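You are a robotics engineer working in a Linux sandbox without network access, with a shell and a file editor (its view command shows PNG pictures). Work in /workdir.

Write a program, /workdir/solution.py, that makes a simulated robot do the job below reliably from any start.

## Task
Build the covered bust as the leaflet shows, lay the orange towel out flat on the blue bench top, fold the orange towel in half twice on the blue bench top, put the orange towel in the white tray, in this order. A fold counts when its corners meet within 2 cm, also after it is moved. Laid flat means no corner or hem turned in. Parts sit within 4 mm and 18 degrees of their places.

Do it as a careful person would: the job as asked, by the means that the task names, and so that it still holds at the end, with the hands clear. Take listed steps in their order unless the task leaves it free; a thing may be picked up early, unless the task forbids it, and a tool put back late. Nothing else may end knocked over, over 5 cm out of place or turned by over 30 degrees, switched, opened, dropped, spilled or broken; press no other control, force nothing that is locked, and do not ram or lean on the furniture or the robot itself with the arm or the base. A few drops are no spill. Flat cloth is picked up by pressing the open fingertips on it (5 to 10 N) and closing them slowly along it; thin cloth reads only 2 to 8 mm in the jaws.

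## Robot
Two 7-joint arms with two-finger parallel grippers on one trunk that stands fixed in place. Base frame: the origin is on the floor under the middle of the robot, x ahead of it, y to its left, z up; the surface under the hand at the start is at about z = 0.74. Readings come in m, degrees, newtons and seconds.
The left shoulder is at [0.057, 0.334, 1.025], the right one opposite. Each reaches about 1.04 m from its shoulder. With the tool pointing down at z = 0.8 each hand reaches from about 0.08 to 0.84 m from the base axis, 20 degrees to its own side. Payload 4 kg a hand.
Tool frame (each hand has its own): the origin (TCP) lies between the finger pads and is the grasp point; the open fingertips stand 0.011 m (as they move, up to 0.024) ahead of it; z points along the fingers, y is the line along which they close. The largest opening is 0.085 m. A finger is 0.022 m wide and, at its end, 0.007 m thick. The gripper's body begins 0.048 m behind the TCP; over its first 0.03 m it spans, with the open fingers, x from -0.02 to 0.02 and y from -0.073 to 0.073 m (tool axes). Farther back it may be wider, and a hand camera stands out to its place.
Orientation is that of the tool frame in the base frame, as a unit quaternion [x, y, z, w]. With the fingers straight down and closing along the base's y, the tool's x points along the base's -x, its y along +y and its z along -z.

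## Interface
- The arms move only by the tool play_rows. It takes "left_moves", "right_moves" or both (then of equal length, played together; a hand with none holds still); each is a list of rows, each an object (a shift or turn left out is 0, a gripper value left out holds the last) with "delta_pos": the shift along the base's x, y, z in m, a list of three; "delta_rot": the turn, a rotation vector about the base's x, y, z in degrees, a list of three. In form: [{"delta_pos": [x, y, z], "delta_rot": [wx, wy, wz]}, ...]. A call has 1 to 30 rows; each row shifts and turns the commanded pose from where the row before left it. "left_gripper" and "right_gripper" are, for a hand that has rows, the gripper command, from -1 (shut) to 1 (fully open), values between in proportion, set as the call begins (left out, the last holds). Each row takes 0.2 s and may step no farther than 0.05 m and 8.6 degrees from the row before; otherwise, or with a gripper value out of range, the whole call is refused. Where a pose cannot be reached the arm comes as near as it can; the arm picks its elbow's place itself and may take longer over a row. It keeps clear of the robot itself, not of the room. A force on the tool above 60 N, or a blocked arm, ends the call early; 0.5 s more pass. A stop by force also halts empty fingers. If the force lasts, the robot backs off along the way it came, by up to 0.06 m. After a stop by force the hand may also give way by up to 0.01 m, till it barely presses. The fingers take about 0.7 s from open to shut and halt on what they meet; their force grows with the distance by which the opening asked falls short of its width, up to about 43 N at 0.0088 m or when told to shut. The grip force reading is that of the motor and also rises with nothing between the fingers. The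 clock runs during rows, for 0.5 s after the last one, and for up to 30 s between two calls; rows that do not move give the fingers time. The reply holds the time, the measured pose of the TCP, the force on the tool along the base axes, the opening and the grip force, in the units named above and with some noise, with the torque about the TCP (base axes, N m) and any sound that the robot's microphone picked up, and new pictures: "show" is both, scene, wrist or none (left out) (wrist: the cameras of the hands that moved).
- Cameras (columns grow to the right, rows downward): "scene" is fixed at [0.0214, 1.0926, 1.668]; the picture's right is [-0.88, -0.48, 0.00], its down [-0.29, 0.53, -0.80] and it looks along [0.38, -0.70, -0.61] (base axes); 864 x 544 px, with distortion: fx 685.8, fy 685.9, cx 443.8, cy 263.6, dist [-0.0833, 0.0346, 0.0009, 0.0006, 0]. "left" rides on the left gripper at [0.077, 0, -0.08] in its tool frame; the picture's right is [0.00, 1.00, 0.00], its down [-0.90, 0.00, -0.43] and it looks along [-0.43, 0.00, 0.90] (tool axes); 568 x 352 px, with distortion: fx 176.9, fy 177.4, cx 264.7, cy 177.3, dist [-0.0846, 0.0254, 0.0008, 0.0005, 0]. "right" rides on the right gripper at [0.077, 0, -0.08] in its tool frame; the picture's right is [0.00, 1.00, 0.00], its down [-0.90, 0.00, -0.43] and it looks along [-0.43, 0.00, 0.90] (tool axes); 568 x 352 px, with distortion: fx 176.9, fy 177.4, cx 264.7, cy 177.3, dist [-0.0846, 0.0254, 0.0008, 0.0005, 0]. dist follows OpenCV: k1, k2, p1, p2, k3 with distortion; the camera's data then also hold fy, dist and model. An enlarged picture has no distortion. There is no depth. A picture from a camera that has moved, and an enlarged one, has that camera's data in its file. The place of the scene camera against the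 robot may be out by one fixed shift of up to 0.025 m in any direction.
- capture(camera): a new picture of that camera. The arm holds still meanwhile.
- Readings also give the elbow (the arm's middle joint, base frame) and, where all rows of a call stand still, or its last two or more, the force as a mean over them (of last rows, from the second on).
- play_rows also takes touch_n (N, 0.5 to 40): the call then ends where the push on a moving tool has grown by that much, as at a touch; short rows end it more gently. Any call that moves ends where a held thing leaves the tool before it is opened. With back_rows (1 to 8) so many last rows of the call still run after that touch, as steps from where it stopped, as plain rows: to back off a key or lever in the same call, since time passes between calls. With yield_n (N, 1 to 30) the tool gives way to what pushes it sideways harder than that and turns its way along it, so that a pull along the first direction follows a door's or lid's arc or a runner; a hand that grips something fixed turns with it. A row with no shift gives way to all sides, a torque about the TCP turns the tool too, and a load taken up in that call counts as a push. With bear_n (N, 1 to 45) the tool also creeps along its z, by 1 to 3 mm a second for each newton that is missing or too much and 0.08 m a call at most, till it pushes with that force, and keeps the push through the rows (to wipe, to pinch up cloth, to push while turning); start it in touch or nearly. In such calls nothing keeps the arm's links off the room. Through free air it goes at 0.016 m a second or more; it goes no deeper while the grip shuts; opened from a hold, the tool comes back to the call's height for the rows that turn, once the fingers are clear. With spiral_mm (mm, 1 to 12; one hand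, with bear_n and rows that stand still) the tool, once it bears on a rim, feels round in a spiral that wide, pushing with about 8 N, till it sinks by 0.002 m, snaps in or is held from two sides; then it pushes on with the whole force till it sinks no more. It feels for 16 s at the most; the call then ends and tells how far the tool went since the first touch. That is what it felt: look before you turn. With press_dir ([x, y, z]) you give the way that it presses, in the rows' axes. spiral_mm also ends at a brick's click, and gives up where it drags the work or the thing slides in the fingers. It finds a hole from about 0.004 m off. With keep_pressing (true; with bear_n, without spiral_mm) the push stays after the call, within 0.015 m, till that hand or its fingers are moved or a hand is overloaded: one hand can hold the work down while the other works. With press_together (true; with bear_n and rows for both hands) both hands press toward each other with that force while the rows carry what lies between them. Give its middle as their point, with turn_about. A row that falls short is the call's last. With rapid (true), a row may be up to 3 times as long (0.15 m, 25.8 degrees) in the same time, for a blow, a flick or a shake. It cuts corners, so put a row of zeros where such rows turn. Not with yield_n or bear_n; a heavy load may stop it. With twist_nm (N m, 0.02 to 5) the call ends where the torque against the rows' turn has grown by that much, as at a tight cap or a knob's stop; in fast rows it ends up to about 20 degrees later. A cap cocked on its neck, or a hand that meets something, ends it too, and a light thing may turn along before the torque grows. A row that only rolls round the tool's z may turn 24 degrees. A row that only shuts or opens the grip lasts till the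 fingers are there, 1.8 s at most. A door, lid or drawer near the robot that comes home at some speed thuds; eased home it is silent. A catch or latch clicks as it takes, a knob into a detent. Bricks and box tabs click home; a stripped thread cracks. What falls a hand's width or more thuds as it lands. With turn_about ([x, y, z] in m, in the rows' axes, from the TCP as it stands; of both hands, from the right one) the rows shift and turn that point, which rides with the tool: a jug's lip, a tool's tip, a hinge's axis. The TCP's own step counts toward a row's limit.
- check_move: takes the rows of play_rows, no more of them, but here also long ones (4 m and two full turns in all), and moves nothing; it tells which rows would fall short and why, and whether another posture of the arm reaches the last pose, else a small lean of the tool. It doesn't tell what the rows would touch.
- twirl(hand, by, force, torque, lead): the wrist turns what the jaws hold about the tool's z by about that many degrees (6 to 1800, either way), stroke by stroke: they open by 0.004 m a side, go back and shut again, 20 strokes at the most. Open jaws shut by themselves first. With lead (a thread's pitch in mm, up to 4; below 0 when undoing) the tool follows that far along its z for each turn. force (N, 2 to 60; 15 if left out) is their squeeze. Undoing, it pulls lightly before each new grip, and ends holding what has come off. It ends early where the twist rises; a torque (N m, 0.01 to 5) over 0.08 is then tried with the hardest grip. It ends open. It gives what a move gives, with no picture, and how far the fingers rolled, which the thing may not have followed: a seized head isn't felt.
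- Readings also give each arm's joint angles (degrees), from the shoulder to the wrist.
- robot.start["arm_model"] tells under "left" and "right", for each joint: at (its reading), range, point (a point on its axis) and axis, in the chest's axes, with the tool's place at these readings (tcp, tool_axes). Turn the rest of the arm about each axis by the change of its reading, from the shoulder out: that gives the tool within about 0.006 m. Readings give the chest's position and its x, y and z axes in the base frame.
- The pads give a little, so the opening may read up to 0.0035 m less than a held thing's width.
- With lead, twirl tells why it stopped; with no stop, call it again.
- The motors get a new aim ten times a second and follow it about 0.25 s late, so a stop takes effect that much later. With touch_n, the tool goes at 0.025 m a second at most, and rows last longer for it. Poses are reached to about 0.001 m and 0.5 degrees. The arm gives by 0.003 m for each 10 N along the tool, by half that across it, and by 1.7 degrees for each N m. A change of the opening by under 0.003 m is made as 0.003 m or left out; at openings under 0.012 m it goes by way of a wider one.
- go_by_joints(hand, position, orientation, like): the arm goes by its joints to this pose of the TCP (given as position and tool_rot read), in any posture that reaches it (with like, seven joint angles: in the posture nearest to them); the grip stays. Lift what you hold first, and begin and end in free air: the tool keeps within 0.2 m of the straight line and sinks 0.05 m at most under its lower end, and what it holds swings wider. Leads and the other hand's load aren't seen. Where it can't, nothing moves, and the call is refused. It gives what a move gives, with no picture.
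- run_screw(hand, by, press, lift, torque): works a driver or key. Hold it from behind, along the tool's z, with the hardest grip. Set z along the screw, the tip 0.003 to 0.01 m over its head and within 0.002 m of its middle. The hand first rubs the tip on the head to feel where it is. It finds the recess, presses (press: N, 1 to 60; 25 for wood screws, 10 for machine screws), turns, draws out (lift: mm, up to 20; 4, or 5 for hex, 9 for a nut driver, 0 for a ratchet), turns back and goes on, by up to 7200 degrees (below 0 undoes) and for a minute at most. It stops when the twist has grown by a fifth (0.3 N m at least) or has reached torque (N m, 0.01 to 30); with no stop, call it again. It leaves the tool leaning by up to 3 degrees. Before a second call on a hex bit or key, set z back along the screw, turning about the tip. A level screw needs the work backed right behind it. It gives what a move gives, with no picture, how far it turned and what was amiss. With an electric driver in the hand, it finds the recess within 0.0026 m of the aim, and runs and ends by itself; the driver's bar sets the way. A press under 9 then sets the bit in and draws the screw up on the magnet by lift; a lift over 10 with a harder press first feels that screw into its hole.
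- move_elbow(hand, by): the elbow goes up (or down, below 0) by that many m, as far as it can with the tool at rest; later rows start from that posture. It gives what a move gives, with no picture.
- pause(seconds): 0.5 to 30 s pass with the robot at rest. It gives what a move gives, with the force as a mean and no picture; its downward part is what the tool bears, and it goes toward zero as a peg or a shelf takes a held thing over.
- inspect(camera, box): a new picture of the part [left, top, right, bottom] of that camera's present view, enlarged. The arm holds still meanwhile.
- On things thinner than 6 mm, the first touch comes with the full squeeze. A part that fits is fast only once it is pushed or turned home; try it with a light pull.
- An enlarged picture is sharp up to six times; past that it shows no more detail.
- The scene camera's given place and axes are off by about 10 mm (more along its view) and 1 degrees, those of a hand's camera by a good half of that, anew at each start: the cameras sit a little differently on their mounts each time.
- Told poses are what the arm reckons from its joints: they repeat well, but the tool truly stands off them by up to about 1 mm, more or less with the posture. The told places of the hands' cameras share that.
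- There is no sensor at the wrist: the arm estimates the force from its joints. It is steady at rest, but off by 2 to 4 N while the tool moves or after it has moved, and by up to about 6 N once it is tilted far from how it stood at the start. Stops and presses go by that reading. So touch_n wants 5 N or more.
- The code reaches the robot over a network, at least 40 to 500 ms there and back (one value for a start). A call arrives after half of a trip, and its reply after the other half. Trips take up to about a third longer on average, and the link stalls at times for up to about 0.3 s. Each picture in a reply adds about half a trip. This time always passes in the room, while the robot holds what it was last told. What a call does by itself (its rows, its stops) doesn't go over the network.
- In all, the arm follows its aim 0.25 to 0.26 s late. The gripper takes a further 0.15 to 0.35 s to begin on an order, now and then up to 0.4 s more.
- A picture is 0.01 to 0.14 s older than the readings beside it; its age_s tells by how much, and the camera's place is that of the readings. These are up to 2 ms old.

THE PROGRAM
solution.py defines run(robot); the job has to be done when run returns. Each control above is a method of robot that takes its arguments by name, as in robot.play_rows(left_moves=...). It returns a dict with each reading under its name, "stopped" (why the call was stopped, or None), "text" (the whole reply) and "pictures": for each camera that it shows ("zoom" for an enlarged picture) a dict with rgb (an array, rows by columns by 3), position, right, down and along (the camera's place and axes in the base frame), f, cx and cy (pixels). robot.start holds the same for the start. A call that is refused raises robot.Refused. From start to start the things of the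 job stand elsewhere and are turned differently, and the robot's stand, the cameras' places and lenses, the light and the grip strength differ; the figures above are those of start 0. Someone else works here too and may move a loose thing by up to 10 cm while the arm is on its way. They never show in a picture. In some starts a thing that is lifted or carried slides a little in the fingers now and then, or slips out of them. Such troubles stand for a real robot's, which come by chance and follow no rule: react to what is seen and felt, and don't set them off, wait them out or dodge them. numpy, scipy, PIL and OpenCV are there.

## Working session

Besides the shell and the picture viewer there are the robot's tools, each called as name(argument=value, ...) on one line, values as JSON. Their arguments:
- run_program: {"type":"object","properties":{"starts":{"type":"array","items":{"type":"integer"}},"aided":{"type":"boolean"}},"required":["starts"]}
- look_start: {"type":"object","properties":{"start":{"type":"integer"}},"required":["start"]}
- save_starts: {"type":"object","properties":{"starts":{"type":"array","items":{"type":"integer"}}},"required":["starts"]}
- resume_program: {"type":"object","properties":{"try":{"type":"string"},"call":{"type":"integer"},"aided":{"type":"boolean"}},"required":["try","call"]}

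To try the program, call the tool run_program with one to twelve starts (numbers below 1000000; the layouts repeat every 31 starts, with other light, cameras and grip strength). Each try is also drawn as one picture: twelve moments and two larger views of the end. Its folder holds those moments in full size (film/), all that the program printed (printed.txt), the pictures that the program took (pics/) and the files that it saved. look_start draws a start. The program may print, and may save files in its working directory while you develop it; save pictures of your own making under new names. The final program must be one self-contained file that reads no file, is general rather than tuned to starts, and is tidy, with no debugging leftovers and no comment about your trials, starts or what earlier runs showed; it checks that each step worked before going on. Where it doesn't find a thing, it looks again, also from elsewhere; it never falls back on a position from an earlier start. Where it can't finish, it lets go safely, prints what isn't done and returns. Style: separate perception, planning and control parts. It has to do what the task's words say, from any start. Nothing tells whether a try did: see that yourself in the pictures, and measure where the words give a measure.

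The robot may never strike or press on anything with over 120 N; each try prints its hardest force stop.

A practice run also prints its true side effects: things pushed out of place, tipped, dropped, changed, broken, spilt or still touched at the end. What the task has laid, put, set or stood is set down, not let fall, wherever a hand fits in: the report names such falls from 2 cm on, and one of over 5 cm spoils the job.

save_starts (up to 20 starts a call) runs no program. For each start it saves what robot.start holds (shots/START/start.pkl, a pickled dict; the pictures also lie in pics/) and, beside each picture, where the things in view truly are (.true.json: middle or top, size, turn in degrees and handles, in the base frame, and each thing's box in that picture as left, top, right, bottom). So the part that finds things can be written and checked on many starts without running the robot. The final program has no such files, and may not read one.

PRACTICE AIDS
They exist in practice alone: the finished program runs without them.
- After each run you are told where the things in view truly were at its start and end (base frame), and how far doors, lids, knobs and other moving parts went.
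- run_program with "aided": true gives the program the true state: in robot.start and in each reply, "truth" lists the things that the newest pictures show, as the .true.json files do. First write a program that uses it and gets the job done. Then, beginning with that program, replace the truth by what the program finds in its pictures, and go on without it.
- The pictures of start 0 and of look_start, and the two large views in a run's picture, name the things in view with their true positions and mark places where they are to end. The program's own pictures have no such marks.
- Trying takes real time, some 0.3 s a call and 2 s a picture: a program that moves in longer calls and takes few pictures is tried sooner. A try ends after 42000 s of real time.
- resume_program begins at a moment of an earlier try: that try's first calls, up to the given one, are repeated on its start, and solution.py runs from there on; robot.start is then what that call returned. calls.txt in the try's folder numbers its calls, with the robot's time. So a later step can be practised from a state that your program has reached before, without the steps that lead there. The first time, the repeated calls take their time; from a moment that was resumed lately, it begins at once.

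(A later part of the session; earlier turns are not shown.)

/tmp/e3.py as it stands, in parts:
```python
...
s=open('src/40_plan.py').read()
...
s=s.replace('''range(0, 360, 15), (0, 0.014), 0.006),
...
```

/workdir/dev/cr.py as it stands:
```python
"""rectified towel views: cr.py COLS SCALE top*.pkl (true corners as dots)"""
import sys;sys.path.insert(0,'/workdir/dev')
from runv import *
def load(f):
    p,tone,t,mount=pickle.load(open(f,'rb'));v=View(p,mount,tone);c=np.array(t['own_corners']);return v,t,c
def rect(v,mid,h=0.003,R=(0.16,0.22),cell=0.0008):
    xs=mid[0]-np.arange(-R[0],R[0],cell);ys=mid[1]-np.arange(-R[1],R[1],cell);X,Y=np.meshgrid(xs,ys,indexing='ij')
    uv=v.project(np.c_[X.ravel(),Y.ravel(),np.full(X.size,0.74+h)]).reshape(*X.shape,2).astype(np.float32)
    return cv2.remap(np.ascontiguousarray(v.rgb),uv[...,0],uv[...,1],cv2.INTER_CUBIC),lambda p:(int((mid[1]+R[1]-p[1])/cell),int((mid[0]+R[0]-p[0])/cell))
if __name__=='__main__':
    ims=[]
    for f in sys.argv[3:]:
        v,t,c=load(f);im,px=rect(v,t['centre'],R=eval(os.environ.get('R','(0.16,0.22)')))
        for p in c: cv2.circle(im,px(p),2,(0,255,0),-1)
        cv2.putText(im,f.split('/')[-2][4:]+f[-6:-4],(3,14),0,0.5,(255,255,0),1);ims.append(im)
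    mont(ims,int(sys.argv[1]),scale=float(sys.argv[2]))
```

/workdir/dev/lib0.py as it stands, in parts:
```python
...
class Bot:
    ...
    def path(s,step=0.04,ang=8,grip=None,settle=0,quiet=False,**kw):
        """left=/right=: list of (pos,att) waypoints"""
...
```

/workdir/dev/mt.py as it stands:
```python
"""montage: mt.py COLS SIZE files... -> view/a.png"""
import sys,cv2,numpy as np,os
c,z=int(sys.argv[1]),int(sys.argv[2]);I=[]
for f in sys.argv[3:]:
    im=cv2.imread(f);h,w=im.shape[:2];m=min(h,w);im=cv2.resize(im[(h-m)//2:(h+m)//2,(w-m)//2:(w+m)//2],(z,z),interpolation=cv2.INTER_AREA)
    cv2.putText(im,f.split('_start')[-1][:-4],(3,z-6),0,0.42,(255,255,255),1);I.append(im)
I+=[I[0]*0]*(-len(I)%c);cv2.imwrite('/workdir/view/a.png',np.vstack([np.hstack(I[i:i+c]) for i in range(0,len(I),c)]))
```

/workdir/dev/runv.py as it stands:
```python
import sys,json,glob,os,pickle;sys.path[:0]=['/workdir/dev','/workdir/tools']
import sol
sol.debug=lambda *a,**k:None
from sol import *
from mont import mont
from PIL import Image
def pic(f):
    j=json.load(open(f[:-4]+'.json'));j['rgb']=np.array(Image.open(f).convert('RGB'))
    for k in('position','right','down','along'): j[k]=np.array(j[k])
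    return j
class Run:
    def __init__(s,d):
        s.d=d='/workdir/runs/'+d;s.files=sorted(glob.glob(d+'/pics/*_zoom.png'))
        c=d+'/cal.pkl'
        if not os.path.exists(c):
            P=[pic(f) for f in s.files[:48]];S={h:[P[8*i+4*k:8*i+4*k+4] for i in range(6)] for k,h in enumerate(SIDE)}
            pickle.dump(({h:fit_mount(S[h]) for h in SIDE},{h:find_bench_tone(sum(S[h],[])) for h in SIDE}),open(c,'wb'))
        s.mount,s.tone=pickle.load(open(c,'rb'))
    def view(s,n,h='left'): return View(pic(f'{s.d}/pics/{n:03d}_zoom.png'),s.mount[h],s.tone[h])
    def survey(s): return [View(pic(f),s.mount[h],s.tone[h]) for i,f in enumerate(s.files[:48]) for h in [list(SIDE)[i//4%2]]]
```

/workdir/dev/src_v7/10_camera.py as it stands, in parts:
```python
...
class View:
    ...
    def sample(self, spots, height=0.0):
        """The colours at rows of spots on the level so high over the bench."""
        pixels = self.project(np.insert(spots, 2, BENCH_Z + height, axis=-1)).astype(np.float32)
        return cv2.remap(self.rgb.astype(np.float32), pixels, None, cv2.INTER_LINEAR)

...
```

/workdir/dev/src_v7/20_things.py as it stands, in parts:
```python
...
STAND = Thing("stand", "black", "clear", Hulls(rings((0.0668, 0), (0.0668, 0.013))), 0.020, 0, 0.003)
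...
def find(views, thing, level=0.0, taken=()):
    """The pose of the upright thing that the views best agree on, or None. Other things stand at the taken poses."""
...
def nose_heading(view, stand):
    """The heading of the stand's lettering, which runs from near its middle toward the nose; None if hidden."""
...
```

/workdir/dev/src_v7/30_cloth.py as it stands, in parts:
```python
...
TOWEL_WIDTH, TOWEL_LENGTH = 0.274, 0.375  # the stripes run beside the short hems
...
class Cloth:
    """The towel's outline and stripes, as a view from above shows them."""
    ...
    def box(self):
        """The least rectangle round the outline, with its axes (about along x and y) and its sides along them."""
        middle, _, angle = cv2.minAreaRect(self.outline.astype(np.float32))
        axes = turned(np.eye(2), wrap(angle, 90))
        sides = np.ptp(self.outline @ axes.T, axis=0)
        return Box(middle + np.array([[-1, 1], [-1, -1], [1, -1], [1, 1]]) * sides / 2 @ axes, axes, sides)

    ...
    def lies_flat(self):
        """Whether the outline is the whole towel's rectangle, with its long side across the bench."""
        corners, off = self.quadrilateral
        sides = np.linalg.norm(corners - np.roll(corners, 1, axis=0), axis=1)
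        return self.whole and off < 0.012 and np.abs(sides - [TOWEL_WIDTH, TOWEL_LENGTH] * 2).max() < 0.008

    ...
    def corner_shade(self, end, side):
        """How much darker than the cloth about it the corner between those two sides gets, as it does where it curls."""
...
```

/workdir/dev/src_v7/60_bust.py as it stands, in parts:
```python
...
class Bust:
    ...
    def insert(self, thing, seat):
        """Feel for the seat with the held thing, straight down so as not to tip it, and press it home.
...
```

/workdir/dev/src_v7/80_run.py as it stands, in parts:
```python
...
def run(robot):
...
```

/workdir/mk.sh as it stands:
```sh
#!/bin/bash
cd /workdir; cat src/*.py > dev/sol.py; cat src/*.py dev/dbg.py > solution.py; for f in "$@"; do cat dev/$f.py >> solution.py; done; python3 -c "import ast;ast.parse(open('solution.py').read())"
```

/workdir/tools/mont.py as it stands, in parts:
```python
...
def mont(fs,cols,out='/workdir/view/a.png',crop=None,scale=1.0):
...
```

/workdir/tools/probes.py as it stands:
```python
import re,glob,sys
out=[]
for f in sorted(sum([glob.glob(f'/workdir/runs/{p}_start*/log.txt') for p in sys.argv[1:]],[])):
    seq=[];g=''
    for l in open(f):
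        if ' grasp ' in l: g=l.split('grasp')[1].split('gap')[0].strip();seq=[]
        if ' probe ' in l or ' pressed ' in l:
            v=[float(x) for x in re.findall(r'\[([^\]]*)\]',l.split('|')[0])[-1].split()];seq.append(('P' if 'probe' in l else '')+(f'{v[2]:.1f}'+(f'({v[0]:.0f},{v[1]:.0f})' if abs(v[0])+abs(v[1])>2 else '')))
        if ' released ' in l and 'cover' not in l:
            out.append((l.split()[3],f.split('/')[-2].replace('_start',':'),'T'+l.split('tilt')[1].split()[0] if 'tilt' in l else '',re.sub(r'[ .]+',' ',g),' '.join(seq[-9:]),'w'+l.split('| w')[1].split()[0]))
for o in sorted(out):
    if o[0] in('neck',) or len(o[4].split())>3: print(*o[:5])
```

```bash
cd /workdir; grep -h nose runs/117_start*/log.txt runs/114_start*/log.txt | awk '{printf "%s ", substr($4,1,6)} NR%24==0{print ""}'; echo; for s in 86 88 93; do ls runs/131_start$s/pics/*zoom.png | sed -n '49,52p' | xargs -n1 basename | tr '\n' ' '; done; grep -n inspect runs/131_start88/calls.txt | sed -n '47,56p' | tr '\n' ';'; cat src/25_bench.py | sed -n 1,200p | grep -n "def "
```

```text
88.662 88.896 88.909 None 88.617 88.955 88.738 None 88.961 89.115 89.137 None 88.990 88.484 89.371 88.957 None 89.332 89.226 89.198 None 88.887 89.269 88.987 
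None 88.685 88.992 89.085 None 88.883 88.954 89.495 89.404 None None 88.939 89.287 88.609 None 88.671 89.142 88.591 None 89.204 89.389 88.946 None 89.302 
88.723 88.906 None 88.632 89.463 89.025 None 89.246 89.230 88.564 None None 89.009 88.425 89.225 None 89.165 88.874 88.651 89.333 None 88.931 88.812 88.736 
None 89.149 89.162 89.543 None 89.207 89.343 89.108 None 88.956 88.914 89.103 None 89.283 88.990 88.849 None 88.977 88.935 88.957 None 89.551 88.859 89.264 
None 88.920 88.913 89.234 None 
070_zoom.png 072_zoom.png 077_zoom.png 083_zoom.png 068_zoom.png 070_zoom.png 075_zoom.png 081_zoom.png 070_zoom.png 072_zoom.png 077_zoom.png 084_zoom.png 56:56 52.4 s inspect;57:57 52.7 s inspect;60:60 65.3 s inspect;62:62 68.5 s inspect;65:65 79.5 s inspect;70:70 90.3 s inspect;91:91 128.9 s inspect;93:93 131.8 s inspect;95:95 136.9 s inspect;97:97 140.0 s inspect;11:    def __init__(self, low, high, cell):
15:    def spots(self, mask):
18:    def outline(self, contour):
21:    def sample(self, image, spots):
25:    def disc(self, width):
28:    def draw(self, view, image, height=0.0):
37:    def share(self, views, material, height=0.0):
46:    def __init__(self):
51:    def update(self, views):
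66:    def find_tray(self, views, height=0.015):
80:    def columns(self):
91:    def tray_holds(self, spots):
94:    def room(self, spots):
99:    def patches(self, material):
106:    def rough_front(self):
110:    def front_edge(self, view):
```

```bash
cd /workdir; grep -n inspect runs/131_start88/calls.txt | sed -n '49,64p' | cut -d: -f2 | tr '\n' ';'; cat > dev/nz.py <<'E'
import sys;sys.path.insert(0,'/workdir/dev')
from runv import *
R=Run(sys.argv[1]);ims=[]
for f in R.files[48:48+int(sys.argv[2])]:
    n=int(f.split('/')[-1][:-9]);v=R.view(n);p=find([v],STAND)
    if p is None: continue
    h=nose_heading(v,p);print(n,p*1000,h)
    xs=p[0]-np.arange(-.08,.08,.0004);ys=p[1]-np.arange(-.08,.08,.0004);X,Y=np.meshgrid(xs,ys,indexing='ij')
    im=v.sample(np.dstack([X,Y]),STAND.height).astype(np.uint8);cv2.putText(im,f'{n} {h and round(h,1)}',(3,14),0,0.5,(255,255,0),1);ims.append(im)
mont(ims,4)
E
./mk.sh d1; python3 dev/nz.py 131_start88 16
```

```text
60 65.3 s inspect;62 68.5 s inspect;65 79.5 s inspect;70 90.3 s inspect;91 128.9 s inspect;93 131.8 s inspect;95 136.9 s inspect;97 140.0 s inspect;99 142.8 s inspect;101 145.0 s inspect;103 147.2 s inspect;106 156.9 s inspect;111 168.9 s inspect;164 276.2 s inspect;166 279.2 s inspect;168 283.4 s inspect;68 [716.17655594 288.14586594   0.        ] 88.70025134965121
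108 [716.14175346 287.98093109   0.        ] 89.14640292959893
116 [716.54104815 288.58561768   0.        ] 89.2432117099339
120 [717.97211707 287.14072346   0.        ] 89.30875440937564
194 [715.87826522 288.30298206   0.        ] 89.0171861938485
```

View /workdir/view/a.png

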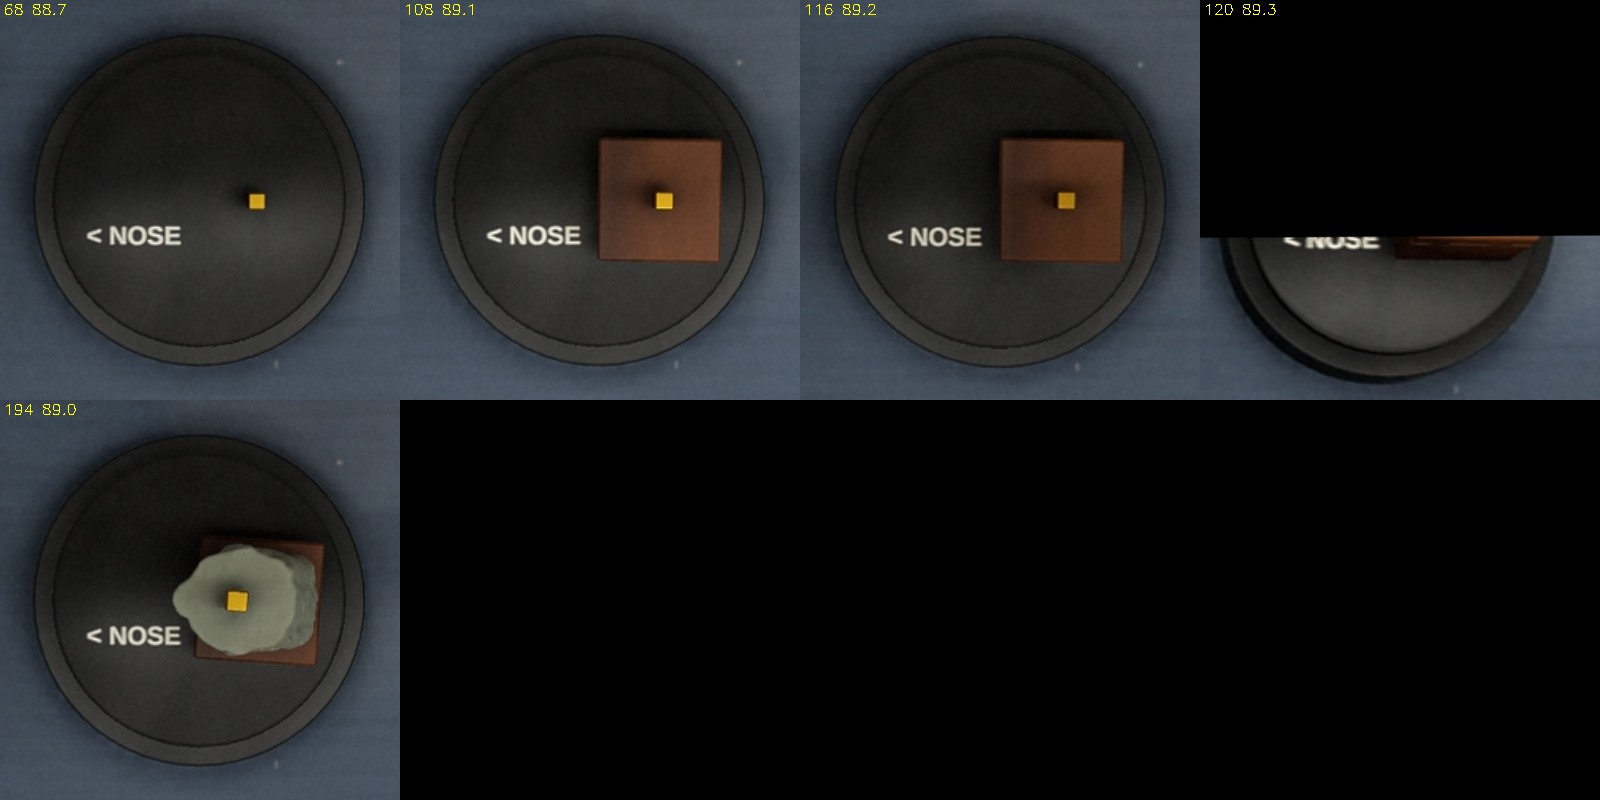

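```bash
cd /workdir; ls runs/131_start88/pics/*zoom.png | sed -n '56,74p' | xargs -n1 basename | tr '\n' ' '; python3 dev/mt.py 6 300 $(ls runs/131_start88/pics/*zoom.png | sed -n '56,73p'); sed -n '104,215p' runs/131_start88/calls.txt | awk '{printf "%s:%s%s ",$1,$2,($4=="inspect"?"I":"")}'
```

```text
116_zoom.png 118_zoom.png 120_zoom.png 122_zoom.png 127_zoom.png 133_zoom.png 194_zoom.png 196_zoom.png 199_zoom.png 204_zoom.png 214_zoom.png 216_zoom.png 219_zoom.png 224_zoom.png 271_zoom.png 276_zoom.png 278_zoom.png 281_zoom.png 285_zoom.png 104:149.9 105:156.7 106:156.9I 107:160.0 108:161.6 109:163.3 110:168.7 111:168.9I 112:170.1 113:171.5 114:175.5 115:176.8 116:177.9 117:181.7 118:183.0 119:184.1 120:187.8 121:189.1 122:190.2 123:194.1 124:195.4 125:196.5 126:200.6 127:201.9 128:203.0 129:206.6 130:207.9 131:209.0 132:212.8 133:214.1 134:215.3 135:219.2 136:221.1 137:222.4 138:223.5 139:226.4 140:228.2 141:229.6 142:230.7 143:233.5 144:234.7 145:235.8 146:239.5 147:240.8 148:241.9 149:245.6 150:247.0 151:248.1 152:252.1 153:253.3 154:254.6 155:258.3 156:259.6 157:260.7 158:265.8 159:267.8 160:269.6 161:272.0 162:273.4 163:276.0 164:276.2I 165:279.0 166:279.2I 167:283.2 168:283.4I 169:287.4 170:288.9 171:291.1 172:295.4 173:295.5I 174:296.8 175:297.9 176:302.2 177:304.1 178:306.0 179:309.1 180:310.4 181:312.5 182:312.6I 183:315.1 184:315.3I 185:319.8 186:320.0I 187:322.4 188:324.0 189:325.9 190:330.0 191:330.3I 192:336.3 193:337.4 194:341.6 195:342.6 196:343.7 197:346.1 198:347.0 199:348.1 200:350.6 201:351.5 202:352.6 203:355.1 204:356.1 205:357.2 206:359.7 207:360.6 208:361.8 209:364.1 210:365.0 211:366.1 212:368.6 213:369.5 214:370.6 215:373.1 
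```

View /workdir/view/a.png

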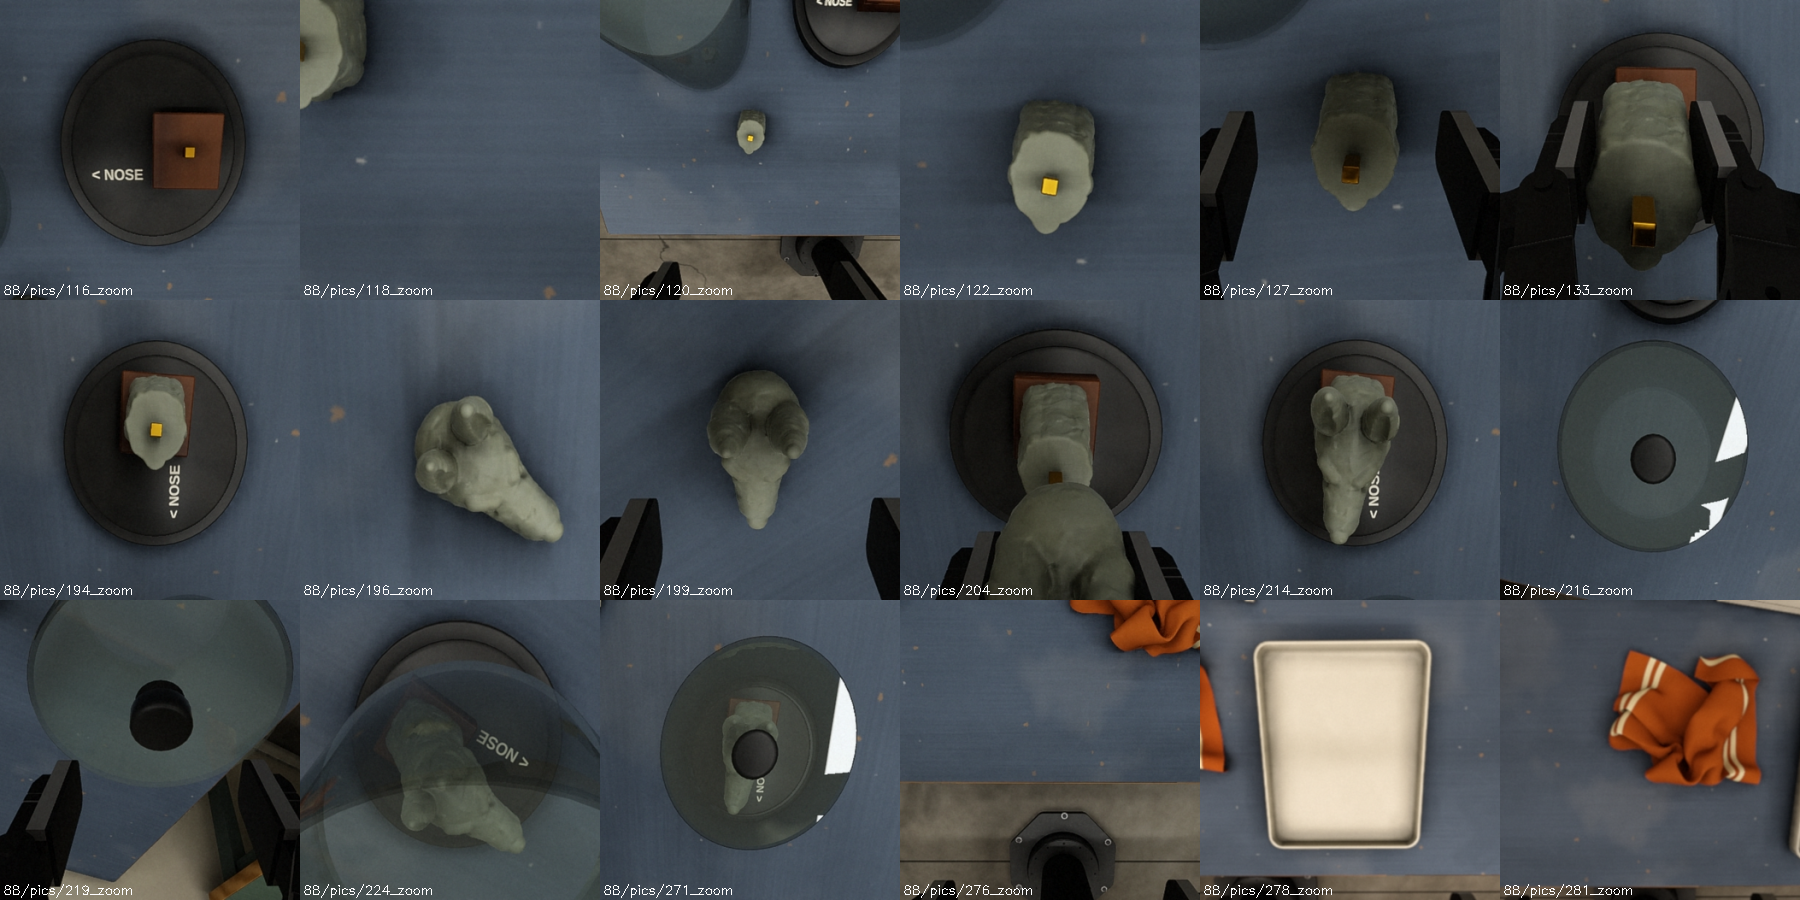

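```bash
cd /workdir; python3 - <<'E'
import glob,subprocess
F=sorted(glob.glob('runs/131_start87/pics/*_zoom.png'),key=lambda f:int(f.split('/')[-1][:-9]))
print([f.split('/')[-1][:-9] for f in F[-18:]])
subprocess.run(['python3','dev/mt.py','5','360']+F[-16:-1])
E
python3 tools/probes.py 117 2>&1 | tail -15 | cut -c1-220
```

```text
['1767', '1773', '1775', '1777', '1783', '1788', '1801', '1820', '1823', '1829', '1832', '1839', '1841', '1854', '1856', '1876', '1878', '1883']
neck 117:74 T0 [180 0 0 ] P0.8 -0.0 -0.0
neck 117:75 T0 [0 0 0 ] P0.4 0.3 0.4
neck 117:76 T0 [0 0 0 ] P0.4 0.2 -0.0
neck 117:77 T0 [180 0 0 ] P18.4 P0.9(0,2) 0.7(0,2) 0.7(1,2)
neck 117:78 T0 [0 0 0 ] P18.3 P1.0(-1,-2) 0.8(-0,-2) 0.6
neck 117:79 T0 [180 12 -0 ] P1.0 0.9 0.9
neck 117:80 T0 [0 0 0 ] P0.8 0.8 0.7
neck 117:81 T0 [0 0 0 ] P2.0 1.5 1.2(1,-1)
neck 117:82 T0 [0 0 0 ] P0.6 0.3 -11.0
neck 117:83 T0 [0 0 0 ] P1.1(1,-2) 0.3(1,-2) 0.2(1,-2)
neck 117:84 T0 [180 0 0 ] P15.9 -0.6 -1.0
neck 117:85 T0 [180 0 0 ] P20.8 P23.1 P3.5 2.4 2.4
plinth 117:78 T0 [0 0 0 ] P11.8 11.7 P12.0 P11.4 P13.1(1,-1) P0.3 0.0 -2.8
```

View /workdir/view/a.png

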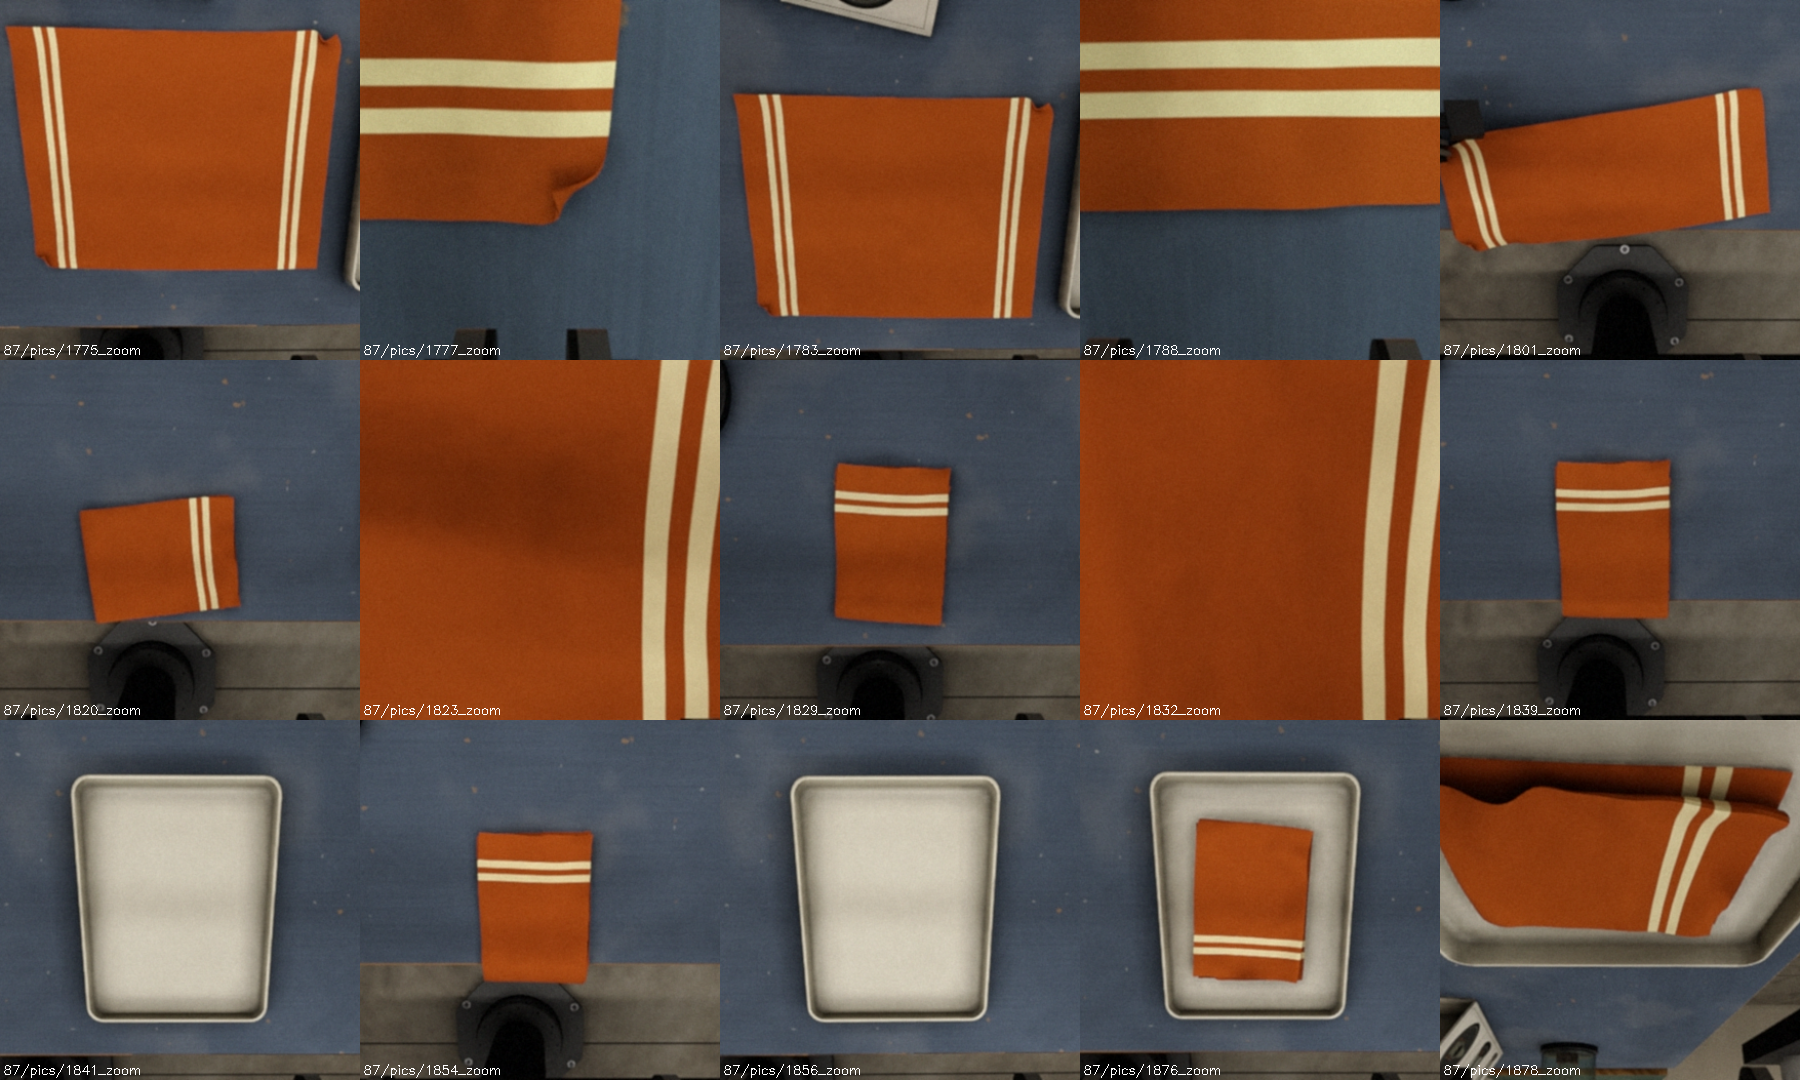

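```bash
cd /workdir; cat > dev/fl.py <<'E'
import sys;sys.path.insert(0,'/workdir/dev')
from cr import *
import re
I=lambda x:np.round(1000*np.array(x)).astype(int)
out=[]
for d in sorted(glob.glob('/workdir/runs/1[01][4678]_start*')):
    r=d.split('/')[-1][:3]
    if r not in('106','108','114','117'): continue
    L=open(d+'/log.txt').read().split('\n')
    for i,l in enumerate(L):
        m=re.search(r'VIEW(\d+).* open ([\d.]+)',l)
        if not m or float(m[2])<0.93: continue
        v,t,c=load(f'{d}/top{int(m[1]):02d}.pkl');s=Cloth(v,np.array(t['centre']),0.002);q,off=s.quadrilateral
        sides=np.linalg.norm(q-np.roll(q,1,0),axis=1);se=np.abs(sides-[TOWEL_WIDTH,TOWEL_LENGTH]*2).max()
        if off>0.02 or se>0.012: continue
        gaps=cKDTree(s.outline).query(q)[0];D=np.linalg.norm(c[:,None]-np.c_[q,np.full(4,.741)],axis=2);k=D.argmin(0)
        a,b=s.box.axes;sh=[s.corner_shade(x*a,y*b) for x,y in((-1,1),(-1,-1),(1,-1),(1,1))]
        nxt=' '.join(L[i+1:i+14]);story=''
        if 'FOLD 1' in L[i+1]:
            V=[x for x in L[i+1:i+25] if 'VIEW' in x][:2];story='F1 '+' '.join((re.search(r'(PAIRS|SPREAD) \d+',x) or [''])[0] for x in V)+(' H' if 'HALVED' in nxt else '')
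        out.append((f"{r}:{d.split('start')[1]}:{m[1]}",s.lies_flat(),off,se,gaps,D.min(0),c[k,2]-.74,np.array(sh),story,float(m[2])))
pickle.dump(out,open('/workdir/dev/fl.pkl','wb'))
for n,f,off,se,g,e,z,sh,story,op in sorted(out,key=lambda o:(o[1],o[5].max())):
    if f: print(n,'off',I(off),'gap',I(g),'true',I(e),'shade',np.round(100*sh).astype(int),story)
print(len(out))
E
time python3 dev/fl.py
```

```text
114:67:4 off 3 gap [2 3 2 1] true [1 2 1 4] shade [ 9  7 19 29] F1 PAIRS 4 SPREAD 5 H
114:72:27 off 5 gap [2 5 2 1] true [2 3 1 4] shade [ 8  4  8 26] F1 PAIRS 2 SPREAD 18 H
108:55:5 off 5 gap [3 5 3 0] true [1 2 3 5] shade [ 9 10 21 29] F1 PAIRS 15 PAIRS 13
114:70:6 off 5 gap [1 5 3 4] true [1 5 2 2] shade [11  8 14 27] F1 PAIRS 8 PAIRS 8 H
114:63:4 off 5 gap [1 5 1 3] true [2 2 1 5] shade [ 3  3 14 18] F1 PAIRS 4 SPREAD 5 H
117:85:18 off 7 gap [7 3 1 3] true [5 5 4 4] shade [21 14 14 16] F1 PAIRS 8 PAIRS 9 H
108:60:3 off 8 gap [8 3 5 2] true [7 3 4 5] shade [19  5 28 25] 
106:27:3 off 7 gap [3 7 1 2] true [1 7 3 6] shade [ 5  7 13 23] F1 PAIRS 45 PAIRS 44
108:35:14 off 7 gap [3 2 4 7] true [5 2 3 7] shade [14  8 43 51] F1 PAIRS 41 PAIRS 43
117:78:4 off 8 gap [1 4 3 8] true [2 5 5 7] shade [23  5  3 24] F1 PAIRS 6 SPREAD 7 H
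108:60:4 off 10 gap [10  2  5  2] true [8 2 3 5] shade [17  4  5 25] 
117:80:14 off 8 gap [6 8 5 6] true [4 4 5 8] shade [10 12  5 15] F1  PAIRS 11 H
117:80:15 off 10 gap [ 7 10  6  4] true [5 8 6 6] shade [ 9 12  8 10] F1 PAIRS 11 SPREAD 13 H
117:81:29 off 7 gap [3 7 4 2] true [1 7 5 9] shade [2 9 5 4] F1 PAIRS 12 SPREAD 19 H
108:36:16 off 6 gap [5 3 2 6] true [ 4  3 10  9] shade [14  9 15 10] F1 PAIRS 23 PAIRS 26
117:81:12 off 7 gap [7 5 1 2] true [ 7  2 10  7] shade [4 2 5 3] F1  
117:81:5 off 6 gap [6 3 6 5] true [11  4  7  2] shade [17  5  9 18] F1 PAIRS 10 SPREAD 16 H
106:12:14 off 6 gap [3 6 5 1] true [ 6  3  4 11] shade [13  9 19 11] F1 PAIRS 13 PAIRS 10
108:58:8 off 11 gap [ 2 11  2  3] true [ 1 11  4  1] shade [10 51 77 14] 
117:77:4 off 8 gap [8 2 4 1] true [ 7  3 12  9] shade [7 4 4 5] F1 PAIRS 14 SPREAD 13 H
106:12:22 off 5 gap [3 3 5 0] true [ 3  3 12  3] shade [10  6  9 10] F1 PAIRS 9 PAIRS 9 H
108:43:15 off 9 gap [1 2 9 3] true [10  5 12 12] shade [13  9 21 49] 
106:2:10 off 3 gap [2 1 2 3] true [ 1  8  1 12] shade [11 13 13 17] F1 PAIRS 12 SPREAD 10 H
106:0:8 off 5 gap [5 3 1 4] true [ 2  1 12  7] shade [3 3 4 8] F1   H
114:68:9 off 5 gap [5 3 0 2] true [ 2  2 11 13] shade [ 8 12  5 11] F1 PAIRS 5 PAIRS 3
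106:12:4 off 5 gap [5 2 0 1] true [ 1  4 13 12] shade [ 6  9  9 13] F1 PAIRS 7 PAIRS 8 H
114:71:13 off 7 gap [4 5 2 7] true [ 1  3 13  8] shade [ 7  9 13 53] F1  PAIRS 3 H
108:36:23 off 5 gap [1 4 1 4] true [ 5  3  4 14] shade [18  6  8 15] F1  PAIRS 13 H
114:66:5 off 3 gap [3 2 0 2] true [ 8  3  7 14] shade [6 6 7 8] F1  PAIRS 43
114:71:14 off 6 gap [4 5 2 6] true [ 1  4 14  5] shade [ 7 10  8 41] F1 PAIRS 3 SPREAD 10 H
114:66:4 off 5 gap [4 4 2 2] true [ 9  2  8 14] shade [6 4 8 8] F1  
108:44:15 off 11 gap [11  3  2  1] true [10  1 14  7] shade [17 10  7  8] 
108:36:24 off 5 gap [2 5 2 5] true [ 8  5  2 14] shade [23  7  8 14] F1 PAIRS 13 PAIRS 13 H
108:35:7 off 4 gap [3 4 4 3] true [ 2  5  9 15] shade [ 9  6  8 16] F1 PAIRS 19 SPREAD 22 H
117:79:21 off 8 gap [8 8 5 1] true [ 9  8 14 15] shade [16 11 21 17] F1   H
106:29:6 off 6 gap [6 4 6 1] true [ 4 12 15 15] shade [ 8 13 48 19] F1 PAIRS 23 PAIRS 23
106:7:12 off 4 gap [2 3 1 1] true [ 5  2  2 15] shade [17  8 11  7] F1 PAIRS 21 PAIRS 24 H
108:35:5 off 7 gap [4 7 1 0] true [ 3  5  8 15] shade [10  8  5 16] F1   H
108:55:11 off 5 gap [3 5 0 2] true [ 2  4  7 15] shade [ 8 10  8 27] F1 PAIRS 20 PAIRS 15
117:79:7 off 8 gap [6 6 3 8] true [ 4 13 15  8] shade [ 5 26 19 26] F1 PAIRS 12 SPREAD 37 H
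108:43:20 off 4 gap [3 4 3 1] true [ 9  2 16  8] shade [ 7  7 14 17] F1 PAIRS 18 SPREAD 22 H
108:32:18 off 4 gap [4 4 0 1] true [ 2  3 12 16] shade [ 8  9  6 19] F1 PAIRS 26 PAIRS 27
106:13:13 off 7 gap [2 7 1 2] true [10  9  9 16] shade [16  4  5  9] F1 PAIRS 27 PAIRS 23
108:34:8 off 3 gap [2 3 1 1] true [ 1  1  9 16] shade [ 6  5  4 20] F1 PAIRS 22 PAIRS 21
108:36:7 off 5 gap [4 2 3 5] true [ 2  3 16  5] shade [10  7 19 33] F1 PAIRS 6 SPREAD 32 H
114:64:17 off 7 gap [2 2 1 7] true [ 3 16  1  7] shade [ 9 26 12 33] F1 PAIRS 30 PAIRS 28
117:83:7 off 9 gap [2 9 1 3] true [ 3 16  3  2] shade [ 7 34 15 24] F1 PAIRS 21 SPREAD 13 H
106:9:15 off 6 gap [3 6 1 4] true [ 5  3 11 17] shade [11  4  2 28] F1 PAIRS 23 SPREAD 23 H
108:44:14 off 11 gap [11  4  2  1] true [10  1 17 12] shade [15 12 11 13] 
117:79:23 off 9 gap [5 4 9 3] true [ 3  2 17 13] shade [ 7  8 21 13] F1 PAIRS 20 SPREAD 19 H
108:34:16 off 10 gap [ 3  4 10  3] true [ 1  3 17  5] shade [ 9  4 33 10] 
108:34:17 off 6 gap [3 6 4 2] true [ 1 13 17 18] shade [ 6 25 10 22] F1 PAIRS 17 PAIRS 17 H
117:82:19 off 9 gap [9 5 1 1] true [ 6  2 18  6] shade [11  7 35  8] 
106:2:9 off 12 gap [ 3  5  3 12] true [ 0 18  1 13] shade [20 38  7 31] 
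108:60:6 off 6 gap [2 4 2 6] true [ 2  1 16 18] shade [ 6  5 10 18] F1 PAIRS 7 SPREAD 27 H
114:72:21 off 10 gap [ 3 10  2  1] true [ 1 11 10 18] shade [ 6  9  5 19] F1 PAIRS 16 PAIRS 16 H
114:65:29 off 7 gap [2 5 1 7] true [ 8 15 11 18] shade [18 30  7 24] F1 PAIRS 24 PAIRS 24 H
114:68:23 off 5 gap [5 3 1 2] true [ 4  5 13 18] shade [13  6 11 19] F1 PAIRS 22 PAIRS 6
106:5:9 off 5 gap [4 5 1 3] true [ 6  2  2 18] shade [25 16  4 28] F1 PAIRS 21 SPREAD 29 H
108:58:9 off 4 gap [4 2 1 1] true [11  3 18  9] shade [  8   4 109   4] F1 PAIRS 26 PAIRS 27 H
117:76:8 off 8 gap [4 3 5 6] true [ 4  9  5 18] shade [11 12 19  7] F1 PAIRS 40 PAIRS 35
106:0:13 off 7 gap [7 7 5 1] true [14  4 18 17] shade [39  4 10 15] F1 PAIRS 27 SPREAD 11 H
106:9:11 off 6 gap [6 4 1 0] true [18  2 14 13] shade [22 48 46  6] F1 PAIRS 30 SPREAD 20 H
106:12:21 off 12 gap [ 2  3 12  1] true [ 3  3 19  3] shade [ 9  8 14 11] 
108:32:11 off 7 gap [4 5 4 5] true [ 2  3 19 17] shade [ 5  3 21 36] F1  
108:31:8 off 6 gap [5 1 0 2] true [ 4 16 19  9] shade [12 46 60 16] F1 PAIRS 9 PAIRS 9
117:82:20 off 11 gap [11  5  3  2] true [10  2 19  7] shade [14  6  8  4] F1  
106:13:12 off 8 gap [3 8 0 3] true [11  9 10 20] shade [12  4  5 16] 
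117:84:37 off 7 gap [5 6 5 7] true [ 3  8 21 13] shade [ 8 36 17 21] F1 PAIRS 17 SPREAD 30 H
117:80:6 off 4 gap [4 4 0 1] true [21  3 13 11] shade [40  6  6  9] F1 PAIRS 37 SPREAD 46 H
117:75:3 off 8 gap [8 3 1 2] true [ 7  5 21 13] shade [ 4  5 15 12] F1  PAIRS 11 H
108:32:23 off 5 gap [2 5 5 3] true [ 3  5 21 18] shade [ 6 12 34 18] F1 PAIRS 22 PAIRS 12 H
114:66:24 off 10 gap [ 2 10  0  4] true [ 5 17 17 21] shade [ 7 34 17 37] F1  
108:44:18 off 10 gap [10  3  6  0] true [ 7  2 21 13] shade [16  8 19 13] 
108:36:5 off 12 gap [12  2  2  0] true [21  1 16  9] shade [64 21 19 11] 
108:36:4 off 11 gap [11  4  2  1] true [21  2 15 10] shade [59  7 14 14] 
106:24:3 off 5 gap [5 5 1 2] true [ 4  3 22 11] shade [ 7 10 17 10] F1 PAIRS 11 PAIRS 10 H
108:33:12 off 5 gap [3 4 4 2] true [ 3  2 22 19] shade [ 8  3 23 29] F1 PAIRS 17 SPREAD 24 H
114:62:23 off 12 gap [2 3 5 2] true [ 9  4 22 14] shade [20 28 31 14] F1 PAIRS 29 PAIRS 26 H
108:32:6 off 6 gap [3 6 6 3] true [ 0  5 22 18] shade [ 5  5 40 30] F1 PAIRS 23 PAIRS 23
114:64:3 off 6 gap [6 6 4 0] true [ 4  5 22 15] shade [ 6  5 36 11] F1  PAIRS 11 H
108:43:17 off 8 gap [1 7 1 7] true [10 13 13 22] shade [42 29 15 44] 
106:2:4 off 9 gap [2 5 6 9] true [ 1  6  5 22] shade [18  7 12 18] 
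117:75:4 off 4 gap [3 4 4 1] true [ 1  3 22 11] shade [ 5  5 17  8] F1 PAIRS 11 SPREAD 12 H
114:68:29 off 8 gap [7 3 0 3] true [ 4  2 22 21] shade [ 8  5 16 16] F1 PAIRS 29 PAIRS 36 H
108:43:19 off 8 gap [2 2 2 8] true [ 2  8 13 22] shade [ 11  16 110  42] 
108:34:14 off 5 gap [4 4 1 0] true [ 2  4 23  7] shade [ 6  5 30 11] F1  
114:64:4 off 10 gap [5 6 5 1] true [ 0  3 23 16] shade [ 7  4 26 14] F1 PAIRS 11 SPREAD 14 H
114:66:20 off 10 gap [10  4  8  1] true [11  4 23 11] shade [ 8  4 40 12] F1  
106:27:12 off 4 gap [1 4 4 2] true [ 9  4 23  3] shade [20 17  6 18] F1 PAIRS 14 SPREAD 13 H
106:7:4 off 6 gap [6 5 2 5] true [ 5  4 17 23] shade [ 6  4 18 37] F1  
108:43:18 off 8 gap [1 2 1 8] true [ 4  7 13 23] shade [16 17 20 47] 
117:76:20 off 6 gap [5 4 1 5] true [ 2  5 13 23] shade [ 7  7  8 31] F1 PAIRS 18 SPREAD 25 H
114:38:4 off 8 gap [0 5 2 8] true [ 2 23  3  6] shade [12 44  5 28] F1 PAIRS 25 PAIRS 25 H
106:24:16 off 9 gap [9 3 5 1] true [10  2 24 14] shade [15  7 26  9] 
114:72:4 off 10 gap [5 2 4 0] true [25  4  6  1] shade [73  4 14  9] F1 PAIRS 38 PAIRS 30
106:24:17 off 8 gap [4 1 8 2] true [ 3  2 25 14] shade [ 8  6 26 13] F1 PAIRS 9 SPREAD 21 H
114:65:6 off 7 gap [5 4 6 1] true [14  7 25 18] shade [48 11 20 22] F1 PAIRS 28 SPREAD 11 H
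117:85:4 off 9 gap [3 8 9 2] true [ 3  7 11 26] shade [ 9  8 14 19] F1 PAIRS 21 PAIRS 21
108:44:20 off 12 gap [12  4  4  1] true [11  4 26 12] shade [18 44 24  5] 
117:74:18 off 9 gap [4 3 9 1] true [12  4 26  4] shade [23  8 33 23] F1 PAIRS 19 SPREAD 14 H
108:44:21 off 6 gap [5 1 6 1] true [ 5  1 26 11] shade [ 7 94 24  9] F1 PAIRS 11 SPREAD 14 H
114:70:4 off 12 gap [4 7 9 5] true [ 3  5 27 21] shade [10  6  7  9] F1   H
108:31:17 off 7 gap [4 6 5 7] true [ 3  4 27  6] shade [21 14 47 26] F1 PAIRS 7 SPREAD 13 H
117:74:44 off 9 gap [9 7 9 1] true [19  6 27 16] shade [43 50 38 13] F1 PAIRS 34 SPREAD 20 H
106:29:23 off 12 gap [ 2 12  0  9] true [ 1 27  6 25] shade [ 9 40 16 46] 
106:29:21 off 12 gap [ 5 10  3 10] true [ 1 27  5 28] shade [  6  70  23 146] 
117:74:5 off 7 gap [7 5 7 1] true [25  3 28 12] shade [29  7 35 10] F1 PAIRS 38 SPREAD 24 H
108:44:11 off 11 gap [ 6  4  1 11] true [ 3  2 14 29] shade [10  6 10 27] 
117:82:28 off 12 gap [ 8  4  2 12] true [ 6  6  5 29] shade [ 5  9 11 45] F1  
106:3:10 off 5 gap [3 3 3 0] true [14  2 30 12] shade [30  7 34 12] F1 PAIRS 28 SPREAD 10 H
108:44:13 off 11 gap [ 3  4  1 11] true [ 0  3 16 30] shade [ 7  8 47 31] 
108:36:22 off 9 gap [2 6 2 9] true [ 6  3  3 31] shade [18  9 10 49] 
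114:62:6 off 9 gap [9 4 0 2] true [32  2  8  6] shade [50  4  3  6] F1 PAIRS 40 SPREAD 9 H
167
real	1m0.302s
user	0m59.385s
sys	0m0.798s
```

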